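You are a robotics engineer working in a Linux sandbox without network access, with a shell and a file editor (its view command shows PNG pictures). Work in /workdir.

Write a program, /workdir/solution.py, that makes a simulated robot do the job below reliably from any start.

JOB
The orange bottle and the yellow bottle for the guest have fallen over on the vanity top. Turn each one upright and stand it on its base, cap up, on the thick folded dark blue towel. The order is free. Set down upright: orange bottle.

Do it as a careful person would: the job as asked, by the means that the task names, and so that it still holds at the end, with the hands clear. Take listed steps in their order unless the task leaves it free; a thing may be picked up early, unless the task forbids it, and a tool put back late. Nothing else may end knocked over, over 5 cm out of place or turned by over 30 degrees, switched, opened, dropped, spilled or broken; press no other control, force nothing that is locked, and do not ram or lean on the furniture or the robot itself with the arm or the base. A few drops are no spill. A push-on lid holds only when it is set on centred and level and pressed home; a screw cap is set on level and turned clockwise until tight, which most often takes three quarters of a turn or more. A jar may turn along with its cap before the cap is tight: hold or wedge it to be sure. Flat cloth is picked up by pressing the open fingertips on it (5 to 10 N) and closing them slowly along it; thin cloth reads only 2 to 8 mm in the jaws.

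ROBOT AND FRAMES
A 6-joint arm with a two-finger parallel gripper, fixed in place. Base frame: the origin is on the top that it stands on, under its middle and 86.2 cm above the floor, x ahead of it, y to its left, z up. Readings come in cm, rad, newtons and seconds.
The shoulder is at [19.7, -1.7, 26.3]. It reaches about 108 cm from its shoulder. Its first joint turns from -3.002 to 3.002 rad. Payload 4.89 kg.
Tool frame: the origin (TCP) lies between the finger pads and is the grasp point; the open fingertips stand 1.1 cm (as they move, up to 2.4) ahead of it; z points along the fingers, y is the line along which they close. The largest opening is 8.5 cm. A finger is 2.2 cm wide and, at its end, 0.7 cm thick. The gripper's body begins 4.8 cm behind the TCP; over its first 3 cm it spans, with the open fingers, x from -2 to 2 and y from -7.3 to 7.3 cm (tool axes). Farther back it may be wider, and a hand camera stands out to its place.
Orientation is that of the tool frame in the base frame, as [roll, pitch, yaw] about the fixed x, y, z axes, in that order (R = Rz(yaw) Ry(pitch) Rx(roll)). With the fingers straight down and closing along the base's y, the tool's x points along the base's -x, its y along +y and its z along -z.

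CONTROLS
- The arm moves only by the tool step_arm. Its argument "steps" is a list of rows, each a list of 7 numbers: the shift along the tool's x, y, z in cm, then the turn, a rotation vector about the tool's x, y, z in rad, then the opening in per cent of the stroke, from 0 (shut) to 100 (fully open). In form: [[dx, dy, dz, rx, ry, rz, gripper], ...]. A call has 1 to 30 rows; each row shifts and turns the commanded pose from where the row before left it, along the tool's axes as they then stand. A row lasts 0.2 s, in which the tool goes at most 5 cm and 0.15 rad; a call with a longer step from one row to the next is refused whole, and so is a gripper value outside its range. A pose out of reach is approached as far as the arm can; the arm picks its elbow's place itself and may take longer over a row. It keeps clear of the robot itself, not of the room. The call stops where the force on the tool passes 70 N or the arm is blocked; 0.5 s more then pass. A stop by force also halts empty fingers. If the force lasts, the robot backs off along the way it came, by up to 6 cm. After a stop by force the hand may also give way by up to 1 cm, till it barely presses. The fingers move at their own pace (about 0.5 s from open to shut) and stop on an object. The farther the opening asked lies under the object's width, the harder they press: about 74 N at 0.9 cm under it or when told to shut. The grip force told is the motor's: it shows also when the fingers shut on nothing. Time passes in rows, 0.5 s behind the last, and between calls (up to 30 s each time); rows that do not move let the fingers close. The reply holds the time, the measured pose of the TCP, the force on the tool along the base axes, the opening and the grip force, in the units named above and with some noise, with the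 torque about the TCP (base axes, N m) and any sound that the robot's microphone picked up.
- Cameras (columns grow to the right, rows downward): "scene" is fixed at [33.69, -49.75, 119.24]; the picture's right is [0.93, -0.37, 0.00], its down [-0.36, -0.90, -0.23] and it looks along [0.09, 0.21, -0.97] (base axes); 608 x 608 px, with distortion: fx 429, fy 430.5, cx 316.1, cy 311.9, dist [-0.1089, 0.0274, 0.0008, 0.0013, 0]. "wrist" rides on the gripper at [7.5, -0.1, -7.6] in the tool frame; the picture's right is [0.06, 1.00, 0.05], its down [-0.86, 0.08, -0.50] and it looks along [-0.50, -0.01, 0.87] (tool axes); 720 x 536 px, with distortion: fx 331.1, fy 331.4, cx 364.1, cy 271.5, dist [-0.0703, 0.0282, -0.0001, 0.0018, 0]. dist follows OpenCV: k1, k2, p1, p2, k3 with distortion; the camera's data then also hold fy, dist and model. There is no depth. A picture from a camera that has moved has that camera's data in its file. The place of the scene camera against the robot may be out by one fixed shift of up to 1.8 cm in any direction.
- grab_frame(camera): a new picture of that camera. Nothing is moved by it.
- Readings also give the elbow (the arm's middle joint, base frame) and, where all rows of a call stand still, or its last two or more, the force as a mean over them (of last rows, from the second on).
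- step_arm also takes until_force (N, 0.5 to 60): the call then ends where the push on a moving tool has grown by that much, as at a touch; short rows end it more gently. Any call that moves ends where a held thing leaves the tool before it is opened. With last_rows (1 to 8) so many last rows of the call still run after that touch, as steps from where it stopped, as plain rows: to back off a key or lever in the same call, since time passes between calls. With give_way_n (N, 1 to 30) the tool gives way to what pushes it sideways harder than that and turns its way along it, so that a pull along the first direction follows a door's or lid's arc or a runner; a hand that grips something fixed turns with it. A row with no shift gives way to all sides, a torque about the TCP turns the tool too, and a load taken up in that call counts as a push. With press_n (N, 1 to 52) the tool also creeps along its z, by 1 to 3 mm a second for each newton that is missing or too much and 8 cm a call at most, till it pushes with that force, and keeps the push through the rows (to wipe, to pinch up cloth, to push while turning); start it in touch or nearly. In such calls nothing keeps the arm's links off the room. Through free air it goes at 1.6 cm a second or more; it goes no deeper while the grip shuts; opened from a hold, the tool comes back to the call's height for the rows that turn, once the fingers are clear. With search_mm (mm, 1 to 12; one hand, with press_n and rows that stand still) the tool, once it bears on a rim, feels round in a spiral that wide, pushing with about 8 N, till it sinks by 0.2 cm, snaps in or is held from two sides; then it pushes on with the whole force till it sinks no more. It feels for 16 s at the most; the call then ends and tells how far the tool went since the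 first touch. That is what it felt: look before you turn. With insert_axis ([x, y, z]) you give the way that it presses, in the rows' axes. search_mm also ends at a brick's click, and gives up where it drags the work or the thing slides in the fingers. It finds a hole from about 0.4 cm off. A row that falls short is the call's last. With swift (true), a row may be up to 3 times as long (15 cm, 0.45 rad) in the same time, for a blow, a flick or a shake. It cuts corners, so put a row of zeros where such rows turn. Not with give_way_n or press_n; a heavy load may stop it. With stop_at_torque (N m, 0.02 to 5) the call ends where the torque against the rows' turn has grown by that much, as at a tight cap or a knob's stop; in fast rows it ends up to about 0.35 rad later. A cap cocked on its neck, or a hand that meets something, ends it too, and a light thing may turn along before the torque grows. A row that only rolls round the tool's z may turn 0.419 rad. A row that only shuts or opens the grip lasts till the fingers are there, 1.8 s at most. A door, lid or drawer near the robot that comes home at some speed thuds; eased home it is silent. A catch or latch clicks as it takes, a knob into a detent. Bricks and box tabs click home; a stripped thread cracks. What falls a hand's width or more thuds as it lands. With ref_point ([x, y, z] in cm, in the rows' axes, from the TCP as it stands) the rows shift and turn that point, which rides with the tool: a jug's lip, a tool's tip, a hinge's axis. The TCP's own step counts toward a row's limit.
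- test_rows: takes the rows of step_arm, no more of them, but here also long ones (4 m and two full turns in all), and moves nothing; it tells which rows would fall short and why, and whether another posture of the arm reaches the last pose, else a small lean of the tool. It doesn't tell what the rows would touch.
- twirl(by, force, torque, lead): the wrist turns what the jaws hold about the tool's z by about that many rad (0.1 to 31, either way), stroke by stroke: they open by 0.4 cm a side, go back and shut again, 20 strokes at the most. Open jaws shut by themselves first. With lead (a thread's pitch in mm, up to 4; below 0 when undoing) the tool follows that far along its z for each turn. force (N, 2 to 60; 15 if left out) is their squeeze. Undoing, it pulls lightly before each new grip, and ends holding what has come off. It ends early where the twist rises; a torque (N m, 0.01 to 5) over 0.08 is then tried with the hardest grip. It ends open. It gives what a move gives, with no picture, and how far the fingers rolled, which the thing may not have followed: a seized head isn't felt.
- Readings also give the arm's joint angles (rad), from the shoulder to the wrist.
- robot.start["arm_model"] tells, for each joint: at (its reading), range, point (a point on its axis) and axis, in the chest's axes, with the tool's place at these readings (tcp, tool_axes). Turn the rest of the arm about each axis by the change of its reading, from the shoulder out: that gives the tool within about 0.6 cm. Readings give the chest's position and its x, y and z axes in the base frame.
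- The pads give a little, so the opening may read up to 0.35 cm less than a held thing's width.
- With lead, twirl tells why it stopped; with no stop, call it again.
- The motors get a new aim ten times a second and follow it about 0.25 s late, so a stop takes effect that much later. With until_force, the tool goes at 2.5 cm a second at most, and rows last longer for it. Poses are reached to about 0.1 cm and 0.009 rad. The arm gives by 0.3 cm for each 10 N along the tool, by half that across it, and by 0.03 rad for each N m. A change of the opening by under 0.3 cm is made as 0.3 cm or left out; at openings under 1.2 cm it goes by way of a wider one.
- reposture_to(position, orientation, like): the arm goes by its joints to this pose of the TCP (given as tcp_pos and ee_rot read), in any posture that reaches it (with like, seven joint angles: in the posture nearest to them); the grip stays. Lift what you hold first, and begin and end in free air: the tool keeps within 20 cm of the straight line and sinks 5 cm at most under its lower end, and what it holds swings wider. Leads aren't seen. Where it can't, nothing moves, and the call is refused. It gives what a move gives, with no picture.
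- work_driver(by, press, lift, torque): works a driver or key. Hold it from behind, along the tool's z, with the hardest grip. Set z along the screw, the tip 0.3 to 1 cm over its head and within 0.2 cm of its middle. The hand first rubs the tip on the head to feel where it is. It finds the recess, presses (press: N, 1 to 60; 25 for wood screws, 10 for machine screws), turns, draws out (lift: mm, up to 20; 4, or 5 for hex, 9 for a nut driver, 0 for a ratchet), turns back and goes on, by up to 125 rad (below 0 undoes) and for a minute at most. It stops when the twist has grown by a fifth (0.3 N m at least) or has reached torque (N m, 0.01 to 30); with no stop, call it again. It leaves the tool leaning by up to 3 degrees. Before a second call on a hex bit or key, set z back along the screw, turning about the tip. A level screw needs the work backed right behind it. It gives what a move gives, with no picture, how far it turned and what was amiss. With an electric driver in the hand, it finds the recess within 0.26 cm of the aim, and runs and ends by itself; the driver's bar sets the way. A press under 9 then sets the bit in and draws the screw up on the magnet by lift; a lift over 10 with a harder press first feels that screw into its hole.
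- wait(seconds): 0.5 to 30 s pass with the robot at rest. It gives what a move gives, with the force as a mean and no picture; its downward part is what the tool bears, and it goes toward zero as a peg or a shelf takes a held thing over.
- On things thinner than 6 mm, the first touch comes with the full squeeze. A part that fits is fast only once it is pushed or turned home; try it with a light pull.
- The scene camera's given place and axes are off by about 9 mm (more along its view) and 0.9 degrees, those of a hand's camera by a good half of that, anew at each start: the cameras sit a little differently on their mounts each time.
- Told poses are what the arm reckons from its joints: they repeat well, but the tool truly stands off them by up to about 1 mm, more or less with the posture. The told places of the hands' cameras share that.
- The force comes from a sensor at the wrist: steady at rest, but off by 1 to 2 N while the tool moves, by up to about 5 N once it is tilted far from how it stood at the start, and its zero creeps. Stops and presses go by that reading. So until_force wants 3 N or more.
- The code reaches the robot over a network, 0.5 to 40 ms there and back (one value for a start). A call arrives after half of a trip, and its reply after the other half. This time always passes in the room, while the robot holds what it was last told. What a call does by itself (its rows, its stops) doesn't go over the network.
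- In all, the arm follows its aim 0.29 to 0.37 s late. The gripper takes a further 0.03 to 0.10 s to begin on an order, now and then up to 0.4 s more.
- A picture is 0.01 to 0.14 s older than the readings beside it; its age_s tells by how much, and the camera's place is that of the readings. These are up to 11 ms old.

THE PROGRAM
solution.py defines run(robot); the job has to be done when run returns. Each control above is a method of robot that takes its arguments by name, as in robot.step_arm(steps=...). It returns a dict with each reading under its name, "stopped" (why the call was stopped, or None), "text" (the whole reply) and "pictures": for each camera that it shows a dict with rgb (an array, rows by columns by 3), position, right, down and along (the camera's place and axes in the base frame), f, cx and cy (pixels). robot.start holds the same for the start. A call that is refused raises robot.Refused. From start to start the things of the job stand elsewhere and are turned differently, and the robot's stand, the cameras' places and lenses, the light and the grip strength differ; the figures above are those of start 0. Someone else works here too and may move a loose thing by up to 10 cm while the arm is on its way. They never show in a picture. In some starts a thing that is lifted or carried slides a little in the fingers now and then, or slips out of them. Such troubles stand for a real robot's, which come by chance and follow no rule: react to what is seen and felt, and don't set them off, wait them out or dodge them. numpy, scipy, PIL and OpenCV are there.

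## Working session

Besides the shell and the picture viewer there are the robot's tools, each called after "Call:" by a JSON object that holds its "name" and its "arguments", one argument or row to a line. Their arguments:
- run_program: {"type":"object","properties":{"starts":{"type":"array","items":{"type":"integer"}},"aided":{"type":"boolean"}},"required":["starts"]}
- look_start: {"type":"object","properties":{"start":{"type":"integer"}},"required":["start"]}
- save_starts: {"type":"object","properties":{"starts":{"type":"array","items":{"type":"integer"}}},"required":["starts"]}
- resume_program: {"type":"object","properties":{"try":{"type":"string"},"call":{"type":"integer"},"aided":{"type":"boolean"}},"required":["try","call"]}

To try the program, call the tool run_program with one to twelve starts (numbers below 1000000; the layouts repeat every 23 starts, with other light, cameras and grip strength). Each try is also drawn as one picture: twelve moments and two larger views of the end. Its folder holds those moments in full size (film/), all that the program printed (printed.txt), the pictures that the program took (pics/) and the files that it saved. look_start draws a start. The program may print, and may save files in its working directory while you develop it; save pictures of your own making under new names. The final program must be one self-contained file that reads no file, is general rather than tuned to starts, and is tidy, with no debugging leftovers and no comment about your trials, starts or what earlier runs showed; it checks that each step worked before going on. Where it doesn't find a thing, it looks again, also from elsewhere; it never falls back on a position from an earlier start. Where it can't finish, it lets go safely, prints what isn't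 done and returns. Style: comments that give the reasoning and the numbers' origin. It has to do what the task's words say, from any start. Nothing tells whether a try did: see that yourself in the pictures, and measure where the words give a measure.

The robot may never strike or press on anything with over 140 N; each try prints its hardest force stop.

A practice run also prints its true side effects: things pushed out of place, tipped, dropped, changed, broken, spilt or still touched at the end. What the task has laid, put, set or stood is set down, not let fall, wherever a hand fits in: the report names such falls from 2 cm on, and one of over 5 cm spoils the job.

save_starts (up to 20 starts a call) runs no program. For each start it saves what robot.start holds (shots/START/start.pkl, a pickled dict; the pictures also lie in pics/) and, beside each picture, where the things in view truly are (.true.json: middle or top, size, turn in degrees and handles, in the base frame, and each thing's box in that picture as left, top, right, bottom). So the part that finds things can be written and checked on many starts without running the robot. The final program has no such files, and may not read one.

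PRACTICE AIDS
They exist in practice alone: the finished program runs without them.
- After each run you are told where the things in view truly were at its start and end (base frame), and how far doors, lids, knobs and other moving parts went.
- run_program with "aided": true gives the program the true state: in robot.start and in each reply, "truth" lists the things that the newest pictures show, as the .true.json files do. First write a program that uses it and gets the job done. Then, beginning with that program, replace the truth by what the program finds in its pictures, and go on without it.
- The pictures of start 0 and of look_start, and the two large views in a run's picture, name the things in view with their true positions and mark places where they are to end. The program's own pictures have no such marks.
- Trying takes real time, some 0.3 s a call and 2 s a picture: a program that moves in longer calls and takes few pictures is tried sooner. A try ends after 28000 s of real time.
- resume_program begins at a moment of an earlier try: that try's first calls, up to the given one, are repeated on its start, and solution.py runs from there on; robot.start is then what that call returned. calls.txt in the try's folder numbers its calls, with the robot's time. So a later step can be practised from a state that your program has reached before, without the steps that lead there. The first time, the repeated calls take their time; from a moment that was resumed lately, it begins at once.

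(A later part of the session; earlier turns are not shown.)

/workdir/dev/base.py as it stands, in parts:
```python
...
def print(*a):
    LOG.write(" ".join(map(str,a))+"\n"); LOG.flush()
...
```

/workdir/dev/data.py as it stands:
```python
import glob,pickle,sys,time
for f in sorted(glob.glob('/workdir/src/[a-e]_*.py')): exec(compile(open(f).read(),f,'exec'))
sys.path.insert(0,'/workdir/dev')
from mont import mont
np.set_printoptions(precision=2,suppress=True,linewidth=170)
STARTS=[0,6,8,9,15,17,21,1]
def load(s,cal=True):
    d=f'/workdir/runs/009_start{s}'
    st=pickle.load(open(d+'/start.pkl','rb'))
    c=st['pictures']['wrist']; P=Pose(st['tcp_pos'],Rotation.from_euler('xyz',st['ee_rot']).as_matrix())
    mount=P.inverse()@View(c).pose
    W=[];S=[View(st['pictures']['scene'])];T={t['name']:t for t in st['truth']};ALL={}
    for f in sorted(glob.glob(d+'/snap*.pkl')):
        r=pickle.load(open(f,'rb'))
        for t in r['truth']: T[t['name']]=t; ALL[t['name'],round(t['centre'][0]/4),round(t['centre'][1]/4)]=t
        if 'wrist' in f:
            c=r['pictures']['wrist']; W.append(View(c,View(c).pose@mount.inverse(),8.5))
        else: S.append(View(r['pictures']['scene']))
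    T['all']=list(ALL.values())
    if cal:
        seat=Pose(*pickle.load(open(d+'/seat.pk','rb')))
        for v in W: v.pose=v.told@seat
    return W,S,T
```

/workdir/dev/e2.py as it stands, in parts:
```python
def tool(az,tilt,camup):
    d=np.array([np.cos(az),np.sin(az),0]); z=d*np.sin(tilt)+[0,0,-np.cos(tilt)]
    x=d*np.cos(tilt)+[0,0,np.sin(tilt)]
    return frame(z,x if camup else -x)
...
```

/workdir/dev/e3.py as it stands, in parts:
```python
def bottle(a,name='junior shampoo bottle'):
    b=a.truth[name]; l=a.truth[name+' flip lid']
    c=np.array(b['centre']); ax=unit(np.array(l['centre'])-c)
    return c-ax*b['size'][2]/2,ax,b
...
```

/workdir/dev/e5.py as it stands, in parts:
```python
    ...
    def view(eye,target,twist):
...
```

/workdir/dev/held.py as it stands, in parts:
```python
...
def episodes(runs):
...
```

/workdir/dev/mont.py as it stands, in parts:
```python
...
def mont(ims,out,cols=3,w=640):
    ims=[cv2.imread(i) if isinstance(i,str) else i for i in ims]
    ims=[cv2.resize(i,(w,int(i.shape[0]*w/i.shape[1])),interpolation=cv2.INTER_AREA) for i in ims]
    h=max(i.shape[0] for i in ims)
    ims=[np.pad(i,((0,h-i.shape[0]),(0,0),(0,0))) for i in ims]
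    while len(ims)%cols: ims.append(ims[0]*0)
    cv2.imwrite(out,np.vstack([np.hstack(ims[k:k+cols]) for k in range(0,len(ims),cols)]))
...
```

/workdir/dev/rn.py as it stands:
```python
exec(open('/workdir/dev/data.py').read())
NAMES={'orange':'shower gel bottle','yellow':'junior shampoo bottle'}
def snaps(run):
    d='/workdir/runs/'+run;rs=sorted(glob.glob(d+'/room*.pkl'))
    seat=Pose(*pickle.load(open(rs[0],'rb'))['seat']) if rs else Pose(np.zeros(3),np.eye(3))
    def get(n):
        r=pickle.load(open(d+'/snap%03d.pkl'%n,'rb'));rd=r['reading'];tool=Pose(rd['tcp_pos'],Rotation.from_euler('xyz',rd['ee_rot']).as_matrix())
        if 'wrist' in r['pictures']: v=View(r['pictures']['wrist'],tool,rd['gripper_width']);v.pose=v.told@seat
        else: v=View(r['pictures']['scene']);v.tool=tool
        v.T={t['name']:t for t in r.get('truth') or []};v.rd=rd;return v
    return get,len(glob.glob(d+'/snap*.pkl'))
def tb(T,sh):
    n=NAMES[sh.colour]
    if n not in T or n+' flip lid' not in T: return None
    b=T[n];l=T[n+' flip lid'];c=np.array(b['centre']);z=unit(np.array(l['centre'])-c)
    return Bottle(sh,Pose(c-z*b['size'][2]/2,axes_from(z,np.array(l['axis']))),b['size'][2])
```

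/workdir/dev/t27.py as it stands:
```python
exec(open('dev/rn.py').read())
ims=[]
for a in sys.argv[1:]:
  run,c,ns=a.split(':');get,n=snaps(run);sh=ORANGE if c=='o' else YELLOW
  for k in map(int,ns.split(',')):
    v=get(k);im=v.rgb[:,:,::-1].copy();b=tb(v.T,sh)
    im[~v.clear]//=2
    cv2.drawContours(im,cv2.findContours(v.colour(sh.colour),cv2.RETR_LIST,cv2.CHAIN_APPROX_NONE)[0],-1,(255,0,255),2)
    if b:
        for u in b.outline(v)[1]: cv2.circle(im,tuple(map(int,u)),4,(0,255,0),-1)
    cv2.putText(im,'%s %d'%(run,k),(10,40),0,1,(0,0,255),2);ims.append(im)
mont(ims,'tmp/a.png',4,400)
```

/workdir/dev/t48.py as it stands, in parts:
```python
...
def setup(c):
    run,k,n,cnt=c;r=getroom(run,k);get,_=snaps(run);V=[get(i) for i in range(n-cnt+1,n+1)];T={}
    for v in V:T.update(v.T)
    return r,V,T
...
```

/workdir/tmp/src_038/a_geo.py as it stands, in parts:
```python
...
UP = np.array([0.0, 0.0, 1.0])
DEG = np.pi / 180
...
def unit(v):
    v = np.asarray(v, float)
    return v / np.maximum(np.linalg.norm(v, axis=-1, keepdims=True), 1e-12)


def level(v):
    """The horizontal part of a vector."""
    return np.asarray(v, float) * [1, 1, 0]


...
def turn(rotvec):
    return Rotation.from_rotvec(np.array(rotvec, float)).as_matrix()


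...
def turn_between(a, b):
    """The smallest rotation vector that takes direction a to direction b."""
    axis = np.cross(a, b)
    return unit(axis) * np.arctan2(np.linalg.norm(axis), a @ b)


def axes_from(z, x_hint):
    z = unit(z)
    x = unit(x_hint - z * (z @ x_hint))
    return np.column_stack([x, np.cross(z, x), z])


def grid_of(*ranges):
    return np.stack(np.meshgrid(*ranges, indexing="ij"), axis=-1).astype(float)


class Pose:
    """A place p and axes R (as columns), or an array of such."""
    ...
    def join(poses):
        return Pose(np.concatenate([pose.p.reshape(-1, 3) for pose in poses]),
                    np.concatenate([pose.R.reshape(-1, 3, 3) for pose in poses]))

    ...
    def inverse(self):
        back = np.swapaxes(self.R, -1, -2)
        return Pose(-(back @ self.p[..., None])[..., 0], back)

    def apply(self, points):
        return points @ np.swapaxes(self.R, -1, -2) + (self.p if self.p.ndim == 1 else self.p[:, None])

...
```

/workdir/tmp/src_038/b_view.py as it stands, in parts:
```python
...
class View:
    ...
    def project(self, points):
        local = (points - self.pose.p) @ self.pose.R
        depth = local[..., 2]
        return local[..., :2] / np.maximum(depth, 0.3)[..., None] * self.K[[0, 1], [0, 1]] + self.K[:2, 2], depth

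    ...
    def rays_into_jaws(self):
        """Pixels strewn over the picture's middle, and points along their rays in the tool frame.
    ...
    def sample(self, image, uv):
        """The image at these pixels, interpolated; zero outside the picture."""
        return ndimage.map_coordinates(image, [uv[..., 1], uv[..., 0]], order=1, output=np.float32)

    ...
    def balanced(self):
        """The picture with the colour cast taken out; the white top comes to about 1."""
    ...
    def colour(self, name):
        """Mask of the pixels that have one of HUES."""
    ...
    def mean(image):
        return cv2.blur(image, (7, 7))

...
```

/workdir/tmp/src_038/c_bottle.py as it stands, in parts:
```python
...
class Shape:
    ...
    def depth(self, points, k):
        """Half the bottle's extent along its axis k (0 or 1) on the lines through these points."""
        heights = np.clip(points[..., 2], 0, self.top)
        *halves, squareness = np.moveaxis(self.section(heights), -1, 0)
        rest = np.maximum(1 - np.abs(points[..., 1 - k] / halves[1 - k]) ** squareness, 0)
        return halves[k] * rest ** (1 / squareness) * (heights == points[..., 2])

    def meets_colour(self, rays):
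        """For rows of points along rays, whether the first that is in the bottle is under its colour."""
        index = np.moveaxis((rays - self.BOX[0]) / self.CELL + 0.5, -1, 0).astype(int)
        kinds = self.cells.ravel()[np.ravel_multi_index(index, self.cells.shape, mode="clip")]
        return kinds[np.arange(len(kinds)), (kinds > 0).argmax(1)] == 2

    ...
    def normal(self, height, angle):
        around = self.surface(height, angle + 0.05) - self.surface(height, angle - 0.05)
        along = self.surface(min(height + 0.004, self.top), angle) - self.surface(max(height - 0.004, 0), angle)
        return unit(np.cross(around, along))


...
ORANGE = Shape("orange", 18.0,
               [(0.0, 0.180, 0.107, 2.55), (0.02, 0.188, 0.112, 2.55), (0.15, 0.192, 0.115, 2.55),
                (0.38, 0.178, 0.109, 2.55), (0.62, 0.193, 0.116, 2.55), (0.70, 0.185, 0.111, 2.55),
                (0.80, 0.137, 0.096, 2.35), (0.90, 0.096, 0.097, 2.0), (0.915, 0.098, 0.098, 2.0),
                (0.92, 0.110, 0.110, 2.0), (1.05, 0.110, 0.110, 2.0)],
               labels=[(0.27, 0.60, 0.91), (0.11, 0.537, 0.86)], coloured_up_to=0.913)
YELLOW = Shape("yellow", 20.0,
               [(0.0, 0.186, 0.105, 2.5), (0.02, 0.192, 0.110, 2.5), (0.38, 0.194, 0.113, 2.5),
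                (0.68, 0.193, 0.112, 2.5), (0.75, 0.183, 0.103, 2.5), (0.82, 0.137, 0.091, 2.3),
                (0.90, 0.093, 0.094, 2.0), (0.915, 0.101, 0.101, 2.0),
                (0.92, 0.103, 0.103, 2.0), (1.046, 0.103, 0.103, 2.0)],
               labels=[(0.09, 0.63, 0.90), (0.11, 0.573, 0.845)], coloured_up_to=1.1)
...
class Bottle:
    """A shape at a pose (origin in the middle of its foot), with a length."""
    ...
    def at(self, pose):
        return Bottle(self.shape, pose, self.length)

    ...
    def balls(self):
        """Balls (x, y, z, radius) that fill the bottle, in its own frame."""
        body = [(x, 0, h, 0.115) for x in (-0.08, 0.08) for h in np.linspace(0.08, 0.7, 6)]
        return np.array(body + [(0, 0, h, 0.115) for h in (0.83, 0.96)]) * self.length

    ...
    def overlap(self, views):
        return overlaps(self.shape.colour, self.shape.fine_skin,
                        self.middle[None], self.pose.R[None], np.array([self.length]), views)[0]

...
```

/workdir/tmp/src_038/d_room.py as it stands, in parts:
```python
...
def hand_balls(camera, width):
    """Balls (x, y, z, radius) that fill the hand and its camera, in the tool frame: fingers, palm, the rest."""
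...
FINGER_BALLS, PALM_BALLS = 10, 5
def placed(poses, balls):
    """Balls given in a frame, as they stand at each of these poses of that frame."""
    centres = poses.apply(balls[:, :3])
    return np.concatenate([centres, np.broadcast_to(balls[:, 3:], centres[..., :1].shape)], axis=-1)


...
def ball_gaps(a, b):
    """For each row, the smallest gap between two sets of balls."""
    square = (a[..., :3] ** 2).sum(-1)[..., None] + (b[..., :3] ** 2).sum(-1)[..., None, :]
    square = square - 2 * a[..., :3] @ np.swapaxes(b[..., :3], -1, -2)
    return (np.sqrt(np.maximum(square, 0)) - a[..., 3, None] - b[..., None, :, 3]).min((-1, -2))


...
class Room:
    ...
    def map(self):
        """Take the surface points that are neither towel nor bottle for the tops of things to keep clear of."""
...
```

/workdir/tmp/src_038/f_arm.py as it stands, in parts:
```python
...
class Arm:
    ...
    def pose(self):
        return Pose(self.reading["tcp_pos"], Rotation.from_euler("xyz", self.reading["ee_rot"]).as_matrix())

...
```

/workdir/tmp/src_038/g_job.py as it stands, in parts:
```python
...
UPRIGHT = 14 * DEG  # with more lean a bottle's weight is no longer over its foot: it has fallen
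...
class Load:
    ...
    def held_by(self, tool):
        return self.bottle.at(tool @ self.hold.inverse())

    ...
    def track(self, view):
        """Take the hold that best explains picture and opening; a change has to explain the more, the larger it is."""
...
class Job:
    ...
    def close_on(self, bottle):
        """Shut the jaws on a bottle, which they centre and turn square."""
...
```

```bash
cd /workdir && cat dev/held.py dev/t41.py; python dev/held.py list 2>/dev/null | grep -E "03[78]" | grep -E "start(6|2)\b"
```

```text
exec(open('/workdir/dev/rn.py').read())
import re
def episodes(runs):
    "for each grip: run, shape, snap at close, list of (snap, kind) at traces"
    out=[]
    for run in runs:
        last=None;cur=None
        for l in open('/workdir/runs/%s/log.txt'%run):
            m=re.search(r'snap (\d+) wrist',l)
            if m: last=int(m[1])
            elif ' close_on ' in l and '!!' not in l:
                cur=dict(run=run,shape=ORANGE if re.search(r' o\(',l) else YELLOW,first=last,later=[],L=float(re.search(r' L (\S+)',l)[1]),hd=re.search(r'tilt\S+ h\S+ s\S+ cam\S+',l)[0]);out.append(cur)
            elif (' follow_trace ' in l or ' in_hand ' in l) and cur and '!!' not in l: cur['later'].append(last)
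    return out
RUNS=sorted(r.split('/')[-1] for r in glob.glob('/workdir/runs/0[23][0-9]_*') if r.split('/')[-1][:3] in('029','030','032') or r.split('/')[-1][:3]>'032')
if __name__=='__main__' and len(sys.argv)>1 and sys.argv[1]=='list':
    for e in episodes(RUNS): print(e['run'],e['shape'].colour[0],e['hd'],e['first'],e['later'])
exec(open('/workdir/dev/t36.py').read().split("if __name__")[0])
for f in ('f_arm','g_job'): exec(open('/workdir/src/%s.py'%f).read())
D=pickle.load(open('/workdir/tmp/holds.pkl','rb'));S=np.array([1,1,57.3]);np.set_printoptions(precision=1)
for e in D:
    if '%s:%d'%(e['run'],e['its'][0][0]) not in sys.argv: continue
    get,_=snaps(e['run']);sh=ORANGE if e['c']=='orange' else YELLOW
    for i,(k,p,R) in enumerate(e['its'][:4]):
        v=get(k);h=Pose(p,R).inverse()@v.tool
        if i==0: t=time.time();h0=h;L=Load(Bottle(sh,Pose(p,R),e['L']),v);print('\n',e['run'],k,'%.1fs'%(time.time()-t),end=' ')
        else: L.track(v);print(parof(h0,h)*S,L.slips[L.now]*S,end='; ')
037_start2 o tilt11.4 h0.417 s0.52 cam+1 13 [14]
037_start2 o tilt20.7 h0.421 s0.05 cam+1 20 [21]
037_start2 o tilt19.9 h0.425 s0.03 cam+1 27 [28, 29, 30]
037_start2 o tilt20.4 h0.420 s0.46 cam+1 37 [38, 39, 40]
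037_start2 y tilt39.1 h0.675 s0.47 cam+1 43 [44, 45, 46, 47]
037_start2 o tilt4.9 h0.659 s-0.84 cam+1 55 [56, 57, 58, 59]
038_start2 o tilt10.5 h0.418 s0.47 cam+1 13 [14]
038_start2 o tilt19.7 h0.421 s-0.00 cam+1 20 [21, 22, 23]
038_start2 y tilt38.9 h0.674 s0.46 cam+1 26 [27, 28, 29, 30]
038_start2 o tilt5.0 h0.666 s-0.34 cam+1 38 [39, 40, 41, 42]
038_start6 o tilt20.1 h0.419 s0.74 cam+1 13 [14]
038_start6 o tilt20.4 h0.421 s0.58 cam+1 20 [21, 22, 23]
038_start6 o tilt39.8 h0.421 s0.92 cam-1 30 [31]
038_start6 o tilt10.2 h0.420 s0.46 cam+1 37 []
038_start6 o tilt29.9 h0.421 s0.84 cam-1 43 [44, 45, 46]
038_start6 o tilt30.2 h0.428 s1.05 cam+1 53 [54, 55, 56]
038_start6 y tilt19.6 h0.677 s-0.40 cam-1 63 [64, 65, 66, 67]
038_start6 y tilt-0.2 h0.667 s-0.30 cam+1 75 [76, 77, 78, 79]
038_start6 y tilt10.1 h0.666 s-0.38 cam+1 87 [88, 89, 90, 91]
038_start6 o tilt9.8 h0.668 s-0.68 cam+1 99 [100]
038_start6 o tilt10.0 h0.665 s-0.81 cam+1 106 [107, 108, 109, 110]
```

```bash
cd /workdir && python dev/t27.py 038_start6:o:20,21,22,23,43,44,45,46,53,54,55,56
```

```text
(no output)
```

View /workdir/tmp/a.png

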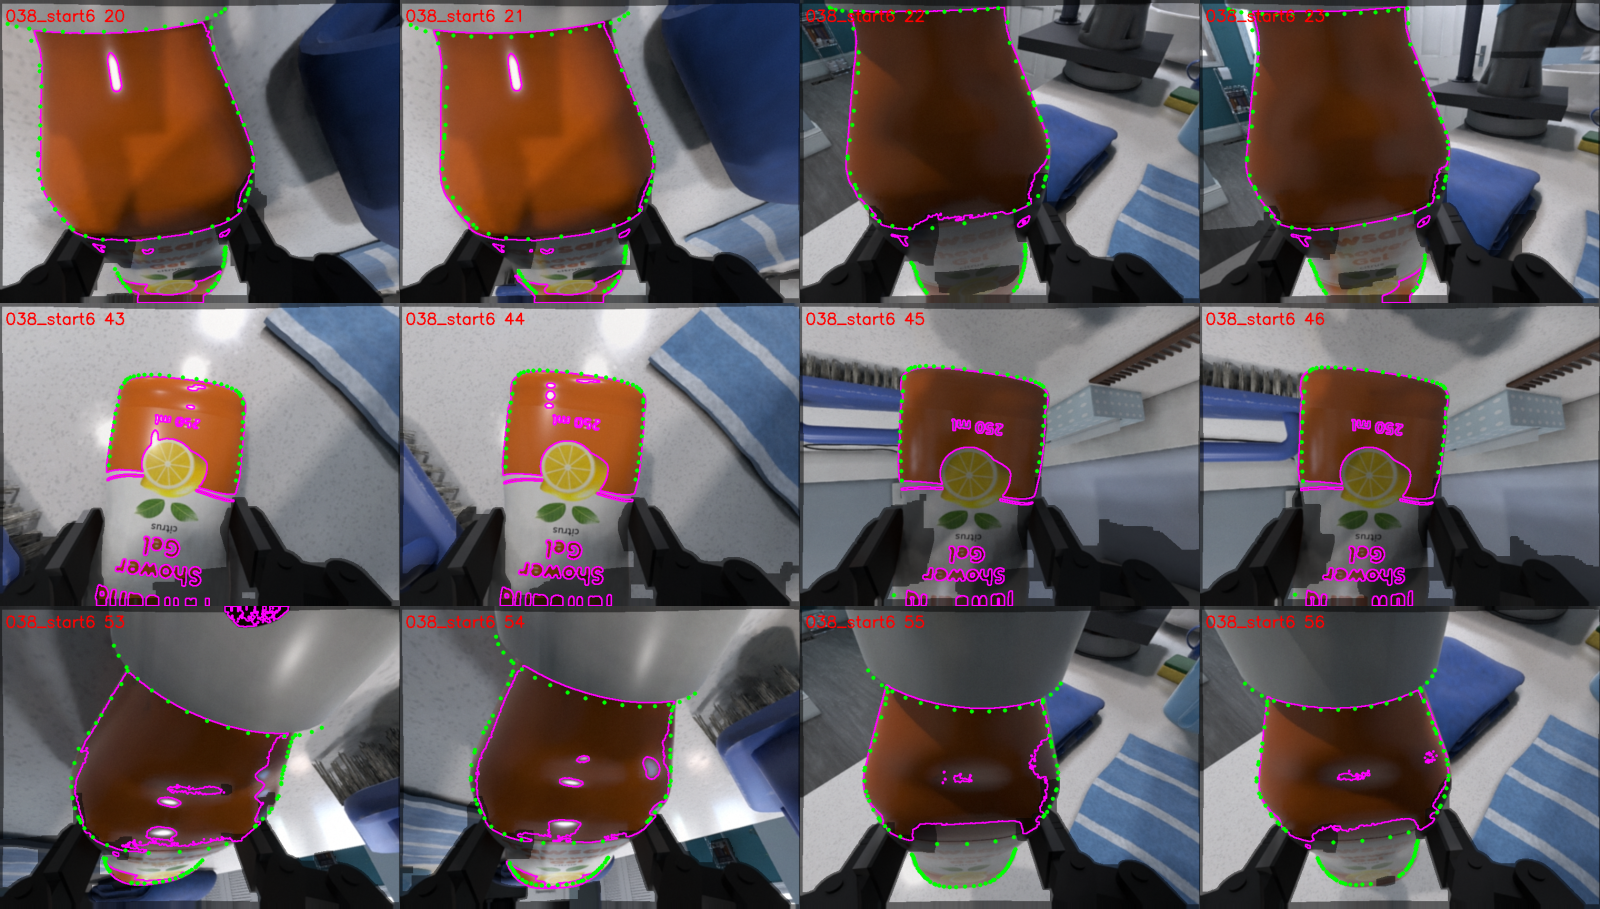

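```bash
cd /workdir
cat dev/t35.py
```

```text
exec(open('/workdir/dev/t31.py').read().split("def track")[0])
out=[]
for e in episodes(RUNS):
    if not e['later']: continue
    get,_=snaps(e['run']);v0=get(e['first']);sh=e['shape'];t0=tb(v0.T,sh)
    def shut(v):
        l=v.T.get(NAMES[sh.colour]+' flip lid')
        t=tb(v.T,sh)
        return t is not None and abs(t.lean/DEG-v.T[NAMES[sh.colour]]['tilt'])<2 and abs(np.linalg.norm(np.array(l['centre'])-t.middle)/t.length-.527)<.015
    if not shut(v0): print('skip',e['run'],e['first']);continue
    roll=max((0,np.pi),key=lambda r:Bottle(sh,Pose(t0.middle-.5*e['L']*t0.axis,t0.pose.R@turn([0,0,r])),e['L']).overlap([get(e['first']-1),v0]))
    def item(k,v):
        t=tb(v.T,sh);p=Pose(t.middle-.5*e['L']*t.axis,t.pose.R@turn([0,0,roll]))
        return k,p.p,p.R
    its=[item(e['first'],v0)]
    for k in e['later']:
        v=get(k)
        if v.rd['finger_force']<10 or v.rd['gripper_width']<2: break
        if shut(v): its.append(item(k,v))
    out.append(dict(run=e['run'],c=sh.colour,L=e['L'],hd=e['hd'],its=its))
pickle.dump(out,open('/workdir/tmp/holds.pkl','wb'));print(len(out),sum(len(o['its']) for o in out))
```

```bash
cd /workdir && cat > dev/t53.py <<'EOF'
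# builds tmp/holds2.pkl : per grip: pre-grip pose (truth, best roll), and per snap the true pose
exec(open('/workdir/dev/held.py').read())
out=[]
for e in episodes([r for r in sorted(x.split('/')[-1] for x in glob.glob('/workdir/runs/0*')) if r[:3]>='032']):
    get,_=snaps(e['run']);sh=e['shape']
    def ok(v):
        l=v.T.get(NAMES[sh.colour]+' flip lid');t=tb(v.T,sh)
        return t is not None and abs(t.lean/DEG-v.T[NAMES[sh.colour]]['tilt'])<2 and abs(np.linalg.norm(np.array(l['centre'])-t.middle)/t.length-.527)<.015
    vp,v0=get(e['first']-1),get(e['first'])
    if not ok(v0): continue
    def B(v,r): t=tb(v.T,sh);return Bottle(sh,Pose(t.middle-.5*e['L']*t.axis,t.pose.R@turn([0,0,r])),e['L'])
    if not ok(vp): vp=v0
    roll=max((0,np.pi),key=lambda r:B(vp,r).overlap([vp])+B(v0,r).overlap([v0]))
    item=lambda k,v:(k,np.array(B(v,roll).pose.p),np.array(B(v,roll).pose.R))
    its=[item(e['first'],v0)]
    for k in e['later']:
        v=get(k)
        if v.rd['finger_force']<10 or v.rd['gripper_width']<2: break
        if ok(v): its.append(item(k,v))
    out.append(dict(run=e['run'],c=sh.colour,L=e['L'],hd=e['hd'],pre=item(0,vp),its=its,lying=B(v0,0).lean>.8))
pickle.dump(out,open('/workdir/tmp/holds2.pkl','wb'));print(len(out),sum(o['lying'] for o in out),sum(len(o['its']) for o in out))
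EOF
python dev/t53.py
cat > dev/t52.py <<'EOF'
# in-hand tracker evaluation. args: l|s [variant file]
import sys,os;A=sys.argv[1:];sys.argv=sys.argv[:1]
os.environ['OMP_NUM_THREADS']=os.environ['OPENBLAS_NUM_THREADS']='1'
exec(open('/workdir/dev/rn.py').read());cv2.setNumThreads(1)
for f in ('f_arm','g_job'): exec(open('/workdir/src/%s.py'%f).read())
for f in A[1:]: exec(open(f).read() if f.endswith('.py') else f)
from multiprocessing import Pool
class FA:
    def __init__(s,v): s.v=v;s.pose=v.tool;s.width=v.width
    def grip(s,w): pass
    def look(s): return s.v
def one(e):
    get,_=snaps(e['run']);sh=ORANGE if e['c']=='orange' else YELLOW;o=[]
    for i,(k,p,R) in enumerate(e['its'][:4]):
        v=get(k)
        if i==0:
            j=Job.__new__(Job);j.arm=FA(v);L=j.close_on(Bottle(sh,Pose(*e['pre'][1:]),e['L']))
        else: L.track(v)
        b=L.held_by(v.tool);y=v.tool.R[:,1];d=b.axis-R[:,2];n=unit(np.cross(y,R[:,2]));t=Bottle(sh,Pose(p,R),e['L'])
        o.append([d@n/DEG,d@y/DEG,(b.middle-t.middle)@R[:,2],(b.middle-t.middle)@n])
    return np.array(o)
D=[e for e in pickle.load(open('/workdir/tmp/holds2.pkl','rb')) if e['lying']==(A[0]=='l')]
t0=time.time();R=Pool(2).map(one,D,1)
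for e,r in zip(D,R):
    if np.abs(r[-1,:2]).max()>4.5 or abs(r[-1,2])>1: print(e['run'],e['its'][0][0],e['hd'],' '.join('(%.0f,%.0f,%.1f)'%tuple(x[:3]) for x in r))
E=np.abs(np.array([r[-1] for r in R]));print(len(E),'mean',E.mean(0),'p90',np.percentile(E,90,axis=0),'%.0fs'%(time.time()-t0))
EOF
python dev/t52.py l; python dev/t52.py s
```

```text
196 84 797
032_start13 53 tilt40.7 h0.420 s0.10 cam-1 (-0,-5,-0.0) (-0,-5,0.1)
034_start7 55 tilt9.8 h0.420 s0.46 cam+1 (0,-5,-0.0) (-0,-6,0.1) (1,-5,0.0) (1,-5,0.1)
034_start7 66 tilt29.8 h0.423 s0.91 cam-1 (0,-5,0.0) (-5,-4,-0.0)
034_start7 73 tilt39.9 h0.424 s0.94 cam+1 (-0,0,0.1) (-0,0,0.1) (2,-0,0.2) (-5,0,-0.0)
034_start7 96 tilt38.8 h0.427 s0.91 cam-1 (0,-6,0.1) (0,-6,0.1) (-0,-5,0.1) (-0,-6,0.0)
034_start9 18 tilt29.6 h0.420 s0.40 cam+1 (-0,-1,0.0) (-1,-0,0.1) (-27,-0,0.4) (-27,-0,0.4)
036_start19 13 tilt20.4 h0.419 s0.50 cam+1 (-0,0,0.0) (1,0,-0.0) (6,0,0.3) (6,0,0.2)
036_start7 13 tilt21.3 h0.418 s0.51 cam+1 (-0,0,-0.0) (1,0,0.1) (13,0,-0.4) (13,-0,-0.3)
038_start6 20 tilt20.4 h0.421 s0.58 cam+1 (-0,0,0.0) (-0,0,0.0) (-8,0,0.5) (-12,-0,0.6)
038_start6 43 tilt29.9 h0.421 s0.84 cam-1 (-0,10,0.0) (-6,9,0.1) (-13,8,0.0) (-14,8,0.0)
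038_start6 53 tilt30.2 h0.428 s1.05 cam+1 (0,-13,0.2) (11,-10,1.1) (12,-6,1.1) (12,-2,1.3)
84 mean [1.7  0.63 0.11 0.11] p90 [4.33 0.77 0.29 0.28] 204s
032_start13 32 tilt19.8 h0.728 s0.03 cam-1 (-0,-0,0.0) (0,-0,1.5)
032_start13 46 tilt24.4 h0.725 s-0.04 cam-1 (0,0,0.0) (1,-0,1.0)
032_start2 31 tilt14.7 h0.711 s0.06 cam+1 (-0,-1,0.0) (1,-0,1.1)
033_start13 35 tilt9.8 h0.667 s-0.88 cam+1 (0,-1,-0.1) (-0,-0,-1.6) (-0,-0,-1.5) (-3,-0,-1.5)
034_start13 38 tilt19.8 h0.675 s0.06 cam-1 (-0,0,0.0) (0,-0,1.4)
034_start6 121 tilt45.2 h0.672 s0.42 cam+1 (-0,-0,-0.0) (-2,-0,3.1)
034_start6 128 tilt44.9 h0.667 s0.36 cam+1 (-0,1,0.0) (0,-0,1.6)
034_start7 84 tilt24.9 h0.670 s-0.26 cam+1 (0,0,-0.0) (-1,0,-0.0) (-16,0,0.3) (-16,0,0.3)
036_start16 24 tilt24.1 h0.667 s0.46 cam+1 (-0,0,-0.0) (-0,1,0.2) (-25,1,1.2) (-25,1,1.3)
036_start7 37 tilt24.7 h0.670 s-0.38 cam+1 (-0,1,-0.0) (-1,1,-0.0) (-18,0,0.7) (-19,-0,0.7)
037_start2 55 tilt4.9 h0.659 s-0.84 cam+1 (-0,-0,0.0) (-0,-0,0.4) (1,-3,1.3) (1,-2,1.2)
037_start21 31 tilt10.0 h0.661 s-0.48 cam+1 (0,-0,-0.0) (-4,-0,-0.9) (0,-1,1.4) (0,-0,1.4)
038_start6 99 tilt9.8 h0.668 s-0.68 cam+1 (-0,1,0.0) (-0,-1,1.0)
112 mean [1.27 0.48 0.3  0.33] p90 [2.74 1.08 0.92 0.69] 88s
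```

```bash
cd /workdir && cat > dev/v1.py <<'EOF'
DARK=(0.08,0.2);PT=35;PP=80;W0=0.3;PS=40;K0=3;STEP=18
class Load:
    """The bottle in the jaws. It may slide along or across itself there, turn between the pads, and sit askew."""

    def __init__(self, bottle, skew, view, hand):
        self.bottle, self.width, self.hand = bottle, view.width, hand
        self.plumb = bottle.lean < UPRIGHT
        self.weight = 3.0
        self.square = bottle.pose.inverse() @ view.tool
        self.pixels, self.rays = view.rays_into_jaws()
        self.trust = 1.0
        slips = np.outer(np.linspace(0, skew, 21), [0, 0, 0, 1])
        self.slip = slips[np.argmin(self.wrong(slips, view).sum(1) + PS * np.abs(slips[:, 3]))]
        self.trust = np.where(self.wrong(self.slip[None], view)[0] > 0, W0, 1.0)
        self.give = self.widths(self.slip[None])[0] - view.width

    def holds(self, slips):
        along, across, turned, skew = slips.T[..., None]
        inward = unit(level(self.square.R[:, 2]))
        return Pose(self.square.p + along * UP + across * inward, turn(skew * inward) @ self.square.R @ turn(turned * [0, 1, 0]))

    @property
    def hold(self):
        return self.holds(self.slip)

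    def held_by(self, tool):
        return self.bottle.at(tool @ self.hold.inverse())

    def widths(self, slips):
        shape, length = self.bottle.shape, self.bottle.length
        pad = self.holds(slips).apply(grid_of([-1, 0, 1], [0], np.linspace(-1.6, 1.6, 5)).reshape(-1, 3))
        square = 2 * length * shape.depth(pad / length, np.abs(self.square.R[:2, 1]).argmax()).max(1)
        return square / np.cos(slips[:, 3]) + 2.2 * np.abs(slips[:, 3])

    def wrong(self, slips, view):
        shape = self.bottle.shape
        coloured = view.sample(view.colour(shape.colour), self.pixels) > 0.5
        sure = np.maximum(coloured, np.interp(view.sample(view.balanced().max(2), self.pixels), DARK, (0, 1)))
        looks = np.array([shape.meets_colour(hold.apply(self.rays) / self.bottle.length) for hold in self.holds(slips)])
        return (looks != coloured) * sure * self.trust

    def track(self, view):
        def costs(slips):
            change = slips - self.slip
            return (self.wrong(slips, view).sum(1) + 25 * np.maximum(np.abs(self.widths(slips) - self.give - view.width) - 0.05, 0)
                    + K0 * change.any(1) + np.abs(change) @ [0.7, 2.0, PP if self.plumb else PT, PP if self.plumb else PS] + 4 * np.maximum(-change[:, 0], 0)
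                    + 20 * np.maximum(-ball_gaps(placed(self.holds(slips), self.hand), self.bottle.balls()) - 0.3, 0))
        random = np.random.default_rng(0)
        slips = self.slip + random.normal(0, [0, 0.8, 0.06 if self.plumb else 0.25, 0.02], (500, 4))
        slips[:, 0] = random.uniform(0, 1, 500) ** 2 * (self.bottle.length - self.square.p[2])
        for spread in (1, 0.8, 0.6, 0.4, 0.3, 0.2):
            slips[-1] = self.slip
            slips = np.repeat(slips[np.argsort(costs(slips))[:15]], 12, 0)
            noise = random.normal(0, spread, slips.shape) * [0.5, 0.5, 0.07, 0.04]
            noise[::12] = 0
            slips += noise * (random.random(slips.shape) < 0.6)
        self.slip = slips[costs(slips).argmin()]

def close_on(self, bottle):
        arm = self.arm
        arm.grip(0)
        tool, pose = arm.pose, bottle.pose
        if bottle.lean < 3 * DEG:  # it stands on a flat foot, straighter than pictures can tell
            pose = Pose(bottle.middle - 0.5 * bottle.length * UP, axes_from(UP, pose.R[:, 0]))
        height = pose.inverse().apply(tool.p)[2]
        across = pose.R.T @ tool.R[:, 1]
        k = np.abs(across[:2]).argmax()
        squaring = turn_between(np.sign(across[k]) * pose.R[:, k], tool.R[:, 1])
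        R = turn(squaring) @ pose.R
        gripped = tool.apply(tool.inverse().apply(pose.apply(height * UP)) * [1, 0, 1])
        v=arm.look()
        return Load(bottle.at(Pose(gripped - height * R[:, 2], R)), squaring @ R @ unit(level(R.T @ tool.R[:, 2])), v, hand_balls(v.tool.inverse()@v.pose,arm.width)[FINGER_BALLS:])
Job.close_on=close_on
EOF
python dev/t52.py l dev/v1.py
```

```text
034_start13 27 tilt10.1 h0.415 s0.44 cam+1 (1,-0,0.0) (1,-2,0.1) (1,-1,-1.0) (1,-1,-1.3)
034_start7 66 tilt29.8 h0.423 s0.91 cam-1 (0,-3,0.0) (-5,-2,-0.0)
034_start7 73 tilt39.9 h0.424 s0.94 cam+1 (-0,0,0.1) (-0,0,0.1) (3,-0,0.0) (7,2,-0.0)
034_start7 96 tilt38.8 h0.427 s0.91 cam-1 (0,-5,0.1) (0,-6,0.1) (-0,-5,0.1) (-0,-5,0.0)
034_start9 18 tilt29.6 h0.420 s0.40 cam+1 (-0,-0,0.0) (-1,0,0.1) (-20,-3,0.4) (-20,-3,0.5)
036_start19 13 tilt20.4 h0.419 s0.50 cam+1 (-0,0,0.0) (1,0,-0.0) (15,0,-0.3) (6,-1,0.3)
036_start7 13 tilt21.3 h0.418 s0.51 cam+1 (-0,0,-0.0) (1,0,0.1) (17,0,-0.1) (17,0,-0.0)
037_start2 27 tilt19.9 h0.425 s0.03 cam+1 (1,-0,0.1) (0,-0,-0.0) (5,0,0.1) (6,0,0.0)
038_start6 43 tilt29.9 h0.421 s0.84 cam-1 (-0,1,0.1) (-3,2,-0.0) (-9,1,-0.1) (-9,1,-0.1)
038_start6 53 tilt30.2 h0.428 s1.05 cam+1 (0,-1,0.3) (-2,1,-0.0) (5,-0,0.2) (8,-2,0.7)
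84 mean [1.62 0.54 0.13 0.18] p90 [3.3  1.24 0.3  0.41] 161s
```

```bash
cd /workdir && (python dev/t52.py l dev/v1.py "PT=15" | tail -12; python dev/t52.py s dev/v1.py) 2>&1 | cut -c1-130
```

```text
033_start13 13 tilt10.9 h0.478 s0.35 cam+1 (1,-0,0.0) (-5,0,0.1)
034_start13 27 tilt10.1 h0.415 s0.44 cam+1 (1,-0,0.0) (1,-2,0.2) (2,-1,-1.0) (1,-1,-1.3)
034_start6 24 tilt20.4 h0.421 s0.56 cam+1 (-0,0,-0.1) (-1,-0,0.2) (-6,0,0.1) (-5,0,0.0)
034_start7 66 tilt29.8 h0.423 s0.91 cam-1 (0,-3,0.0) (-5,-2,-0.0)
034_start7 73 tilt39.9 h0.424 s0.94 cam+1 (-0,0,0.1) (-0,0,0.1) (3,-0,-0.0) (13,1,8.4)
034_start7 96 tilt38.8 h0.427 s0.91 cam-1 (0,-5,0.1) (0,-6,0.1) (-0,-5,0.1) (-0,-5,0.0)
034_start9 18 tilt29.6 h0.420 s0.40 cam+1 (-0,-0,0.0) (-1,0,0.1) (-19,-2,0.4) (-19,-2,0.5)
036_start19 13 tilt20.4 h0.419 s0.50 cam+1 (-0,0,0.0) (1,0,-0.0) (10,0,0.4) (5,-1,0.3)
037_start2 27 tilt19.9 h0.425 s0.03 cam+1 (1,-0,0.1) (0,-0,-0.0) (5,0,0.1) (6,0,0.0)
037_start21 13 tilt12.1 h0.421 s0.13 cam+1 (0,0,0.0) (0,-1,-0.0) (-5,-1,0.2) (-5,-1,0.1)
038_start6 43 tilt29.9 h0.421 s0.84 cam-1 (-0,1,0.1) (1,1,-0.1) (-5,1,0.0) (-5,2,-0.0)
84 mean [1.63 0.51 0.23 0.19] p90 [4.81 1.02 0.29 0.46] 159s
032_start13 32 tilt19.8 h0.728 s0.03 cam-1 (-0,-0,0.0) (-0,1,1.6)
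034_start0 38 tilt9.9 h0.669 s-0.79 cam+1 (-1,-0,0.0) (1,-1,0.7) (1,-0,1.1) (0,0,1.1)
034_start13 38 tilt19.8 h0.675 s0.06 cam-1 (-0,-0,0.0) (0,-0,1.4)
034_start6 47 tilt9.7 h0.665 s-0.86 cam+1 (0,0,0.0) (0,0,1.0)
034_start6 121 tilt45.2 h0.672 s0.42 cam+1 (-0,-0,-0.0) (-2,-0,3.1)
034_start6 128 tilt44.9 h0.667 s0.36 cam+1 (-0,1,0.0) (0,-0,1.6)
034_start7 84 tilt24.9 h0.670 s-0.26 cam+1 (0,0,-0.0) (-1,0,-0.0) (-16,-0,0.5) (-16,-1,0.5)
036_start16 24 tilt24.1 h0.667 s0.46 cam+1 (-0,0,-0.0) (-0,1,0.3) (-21,-1,1.1) (-21,-1,1.2)
036_start16 36 tilt20.1 h0.667 s-0.38 cam+1 (0,0,0.0) (1,0,-2.6) (1,0,-2.6) (1,0,-2.6)
036_start7 37 tilt24.7 h0.670 s-0.38 cam+1 (-0,1,-0.0) (-1,1,-0.0) (-12,-0,0.3) (-13,-0,0.4)
037_start2 55 tilt4.9 h0.659 s-0.84 cam+1 (-0,-0,0.0) (-0,-0,0.4) (1,-3,1.3) (1,-2,1.2)
037_start21 31 tilt10.0 h0.661 s-0.48 cam+1 (0,-0,-0.0) (-4,-0,-0.5) (1,-1,1.8) (0,-1,1.8)
038_start6 99 tilt9.8 h0.668 s-0.68 cam+1 (-0,1,0.0) (-0,-1,1.0)
112 mean [1.22 0.56 0.31 0.29] p90 [2.68 1.24 0.97 0.58] 242s
```

```bash
cd /workdir && cat > tmp/q.py <<'EOF'
import sys;sys.argv=sys.argv[:1]
exec(open('dev/t48.py').read())
ims=[]
for run,k in (('038_start6',-3),('038_start8',-2),('038_start21',-1)):
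    c=looks(run)[k];r,V,T=setup(c)
    for v in V:
        u=v.project(r.towel.pose.p[None]+3*UP)[0][0].astype(int);P=np.pad(v.rgb[:,:,::-1],((150,150),(150,150),(0,0)))
        ims.append((255*(P[u[1]+10:u[1]+290,u[0]+10:u[0]+290]/200.).clip(0,1)**.8).astype(np.uint8))
mont(ims,'tmp/a.png',4,360)
EOF
python tmp/q.py
```

```text
(no output)
```

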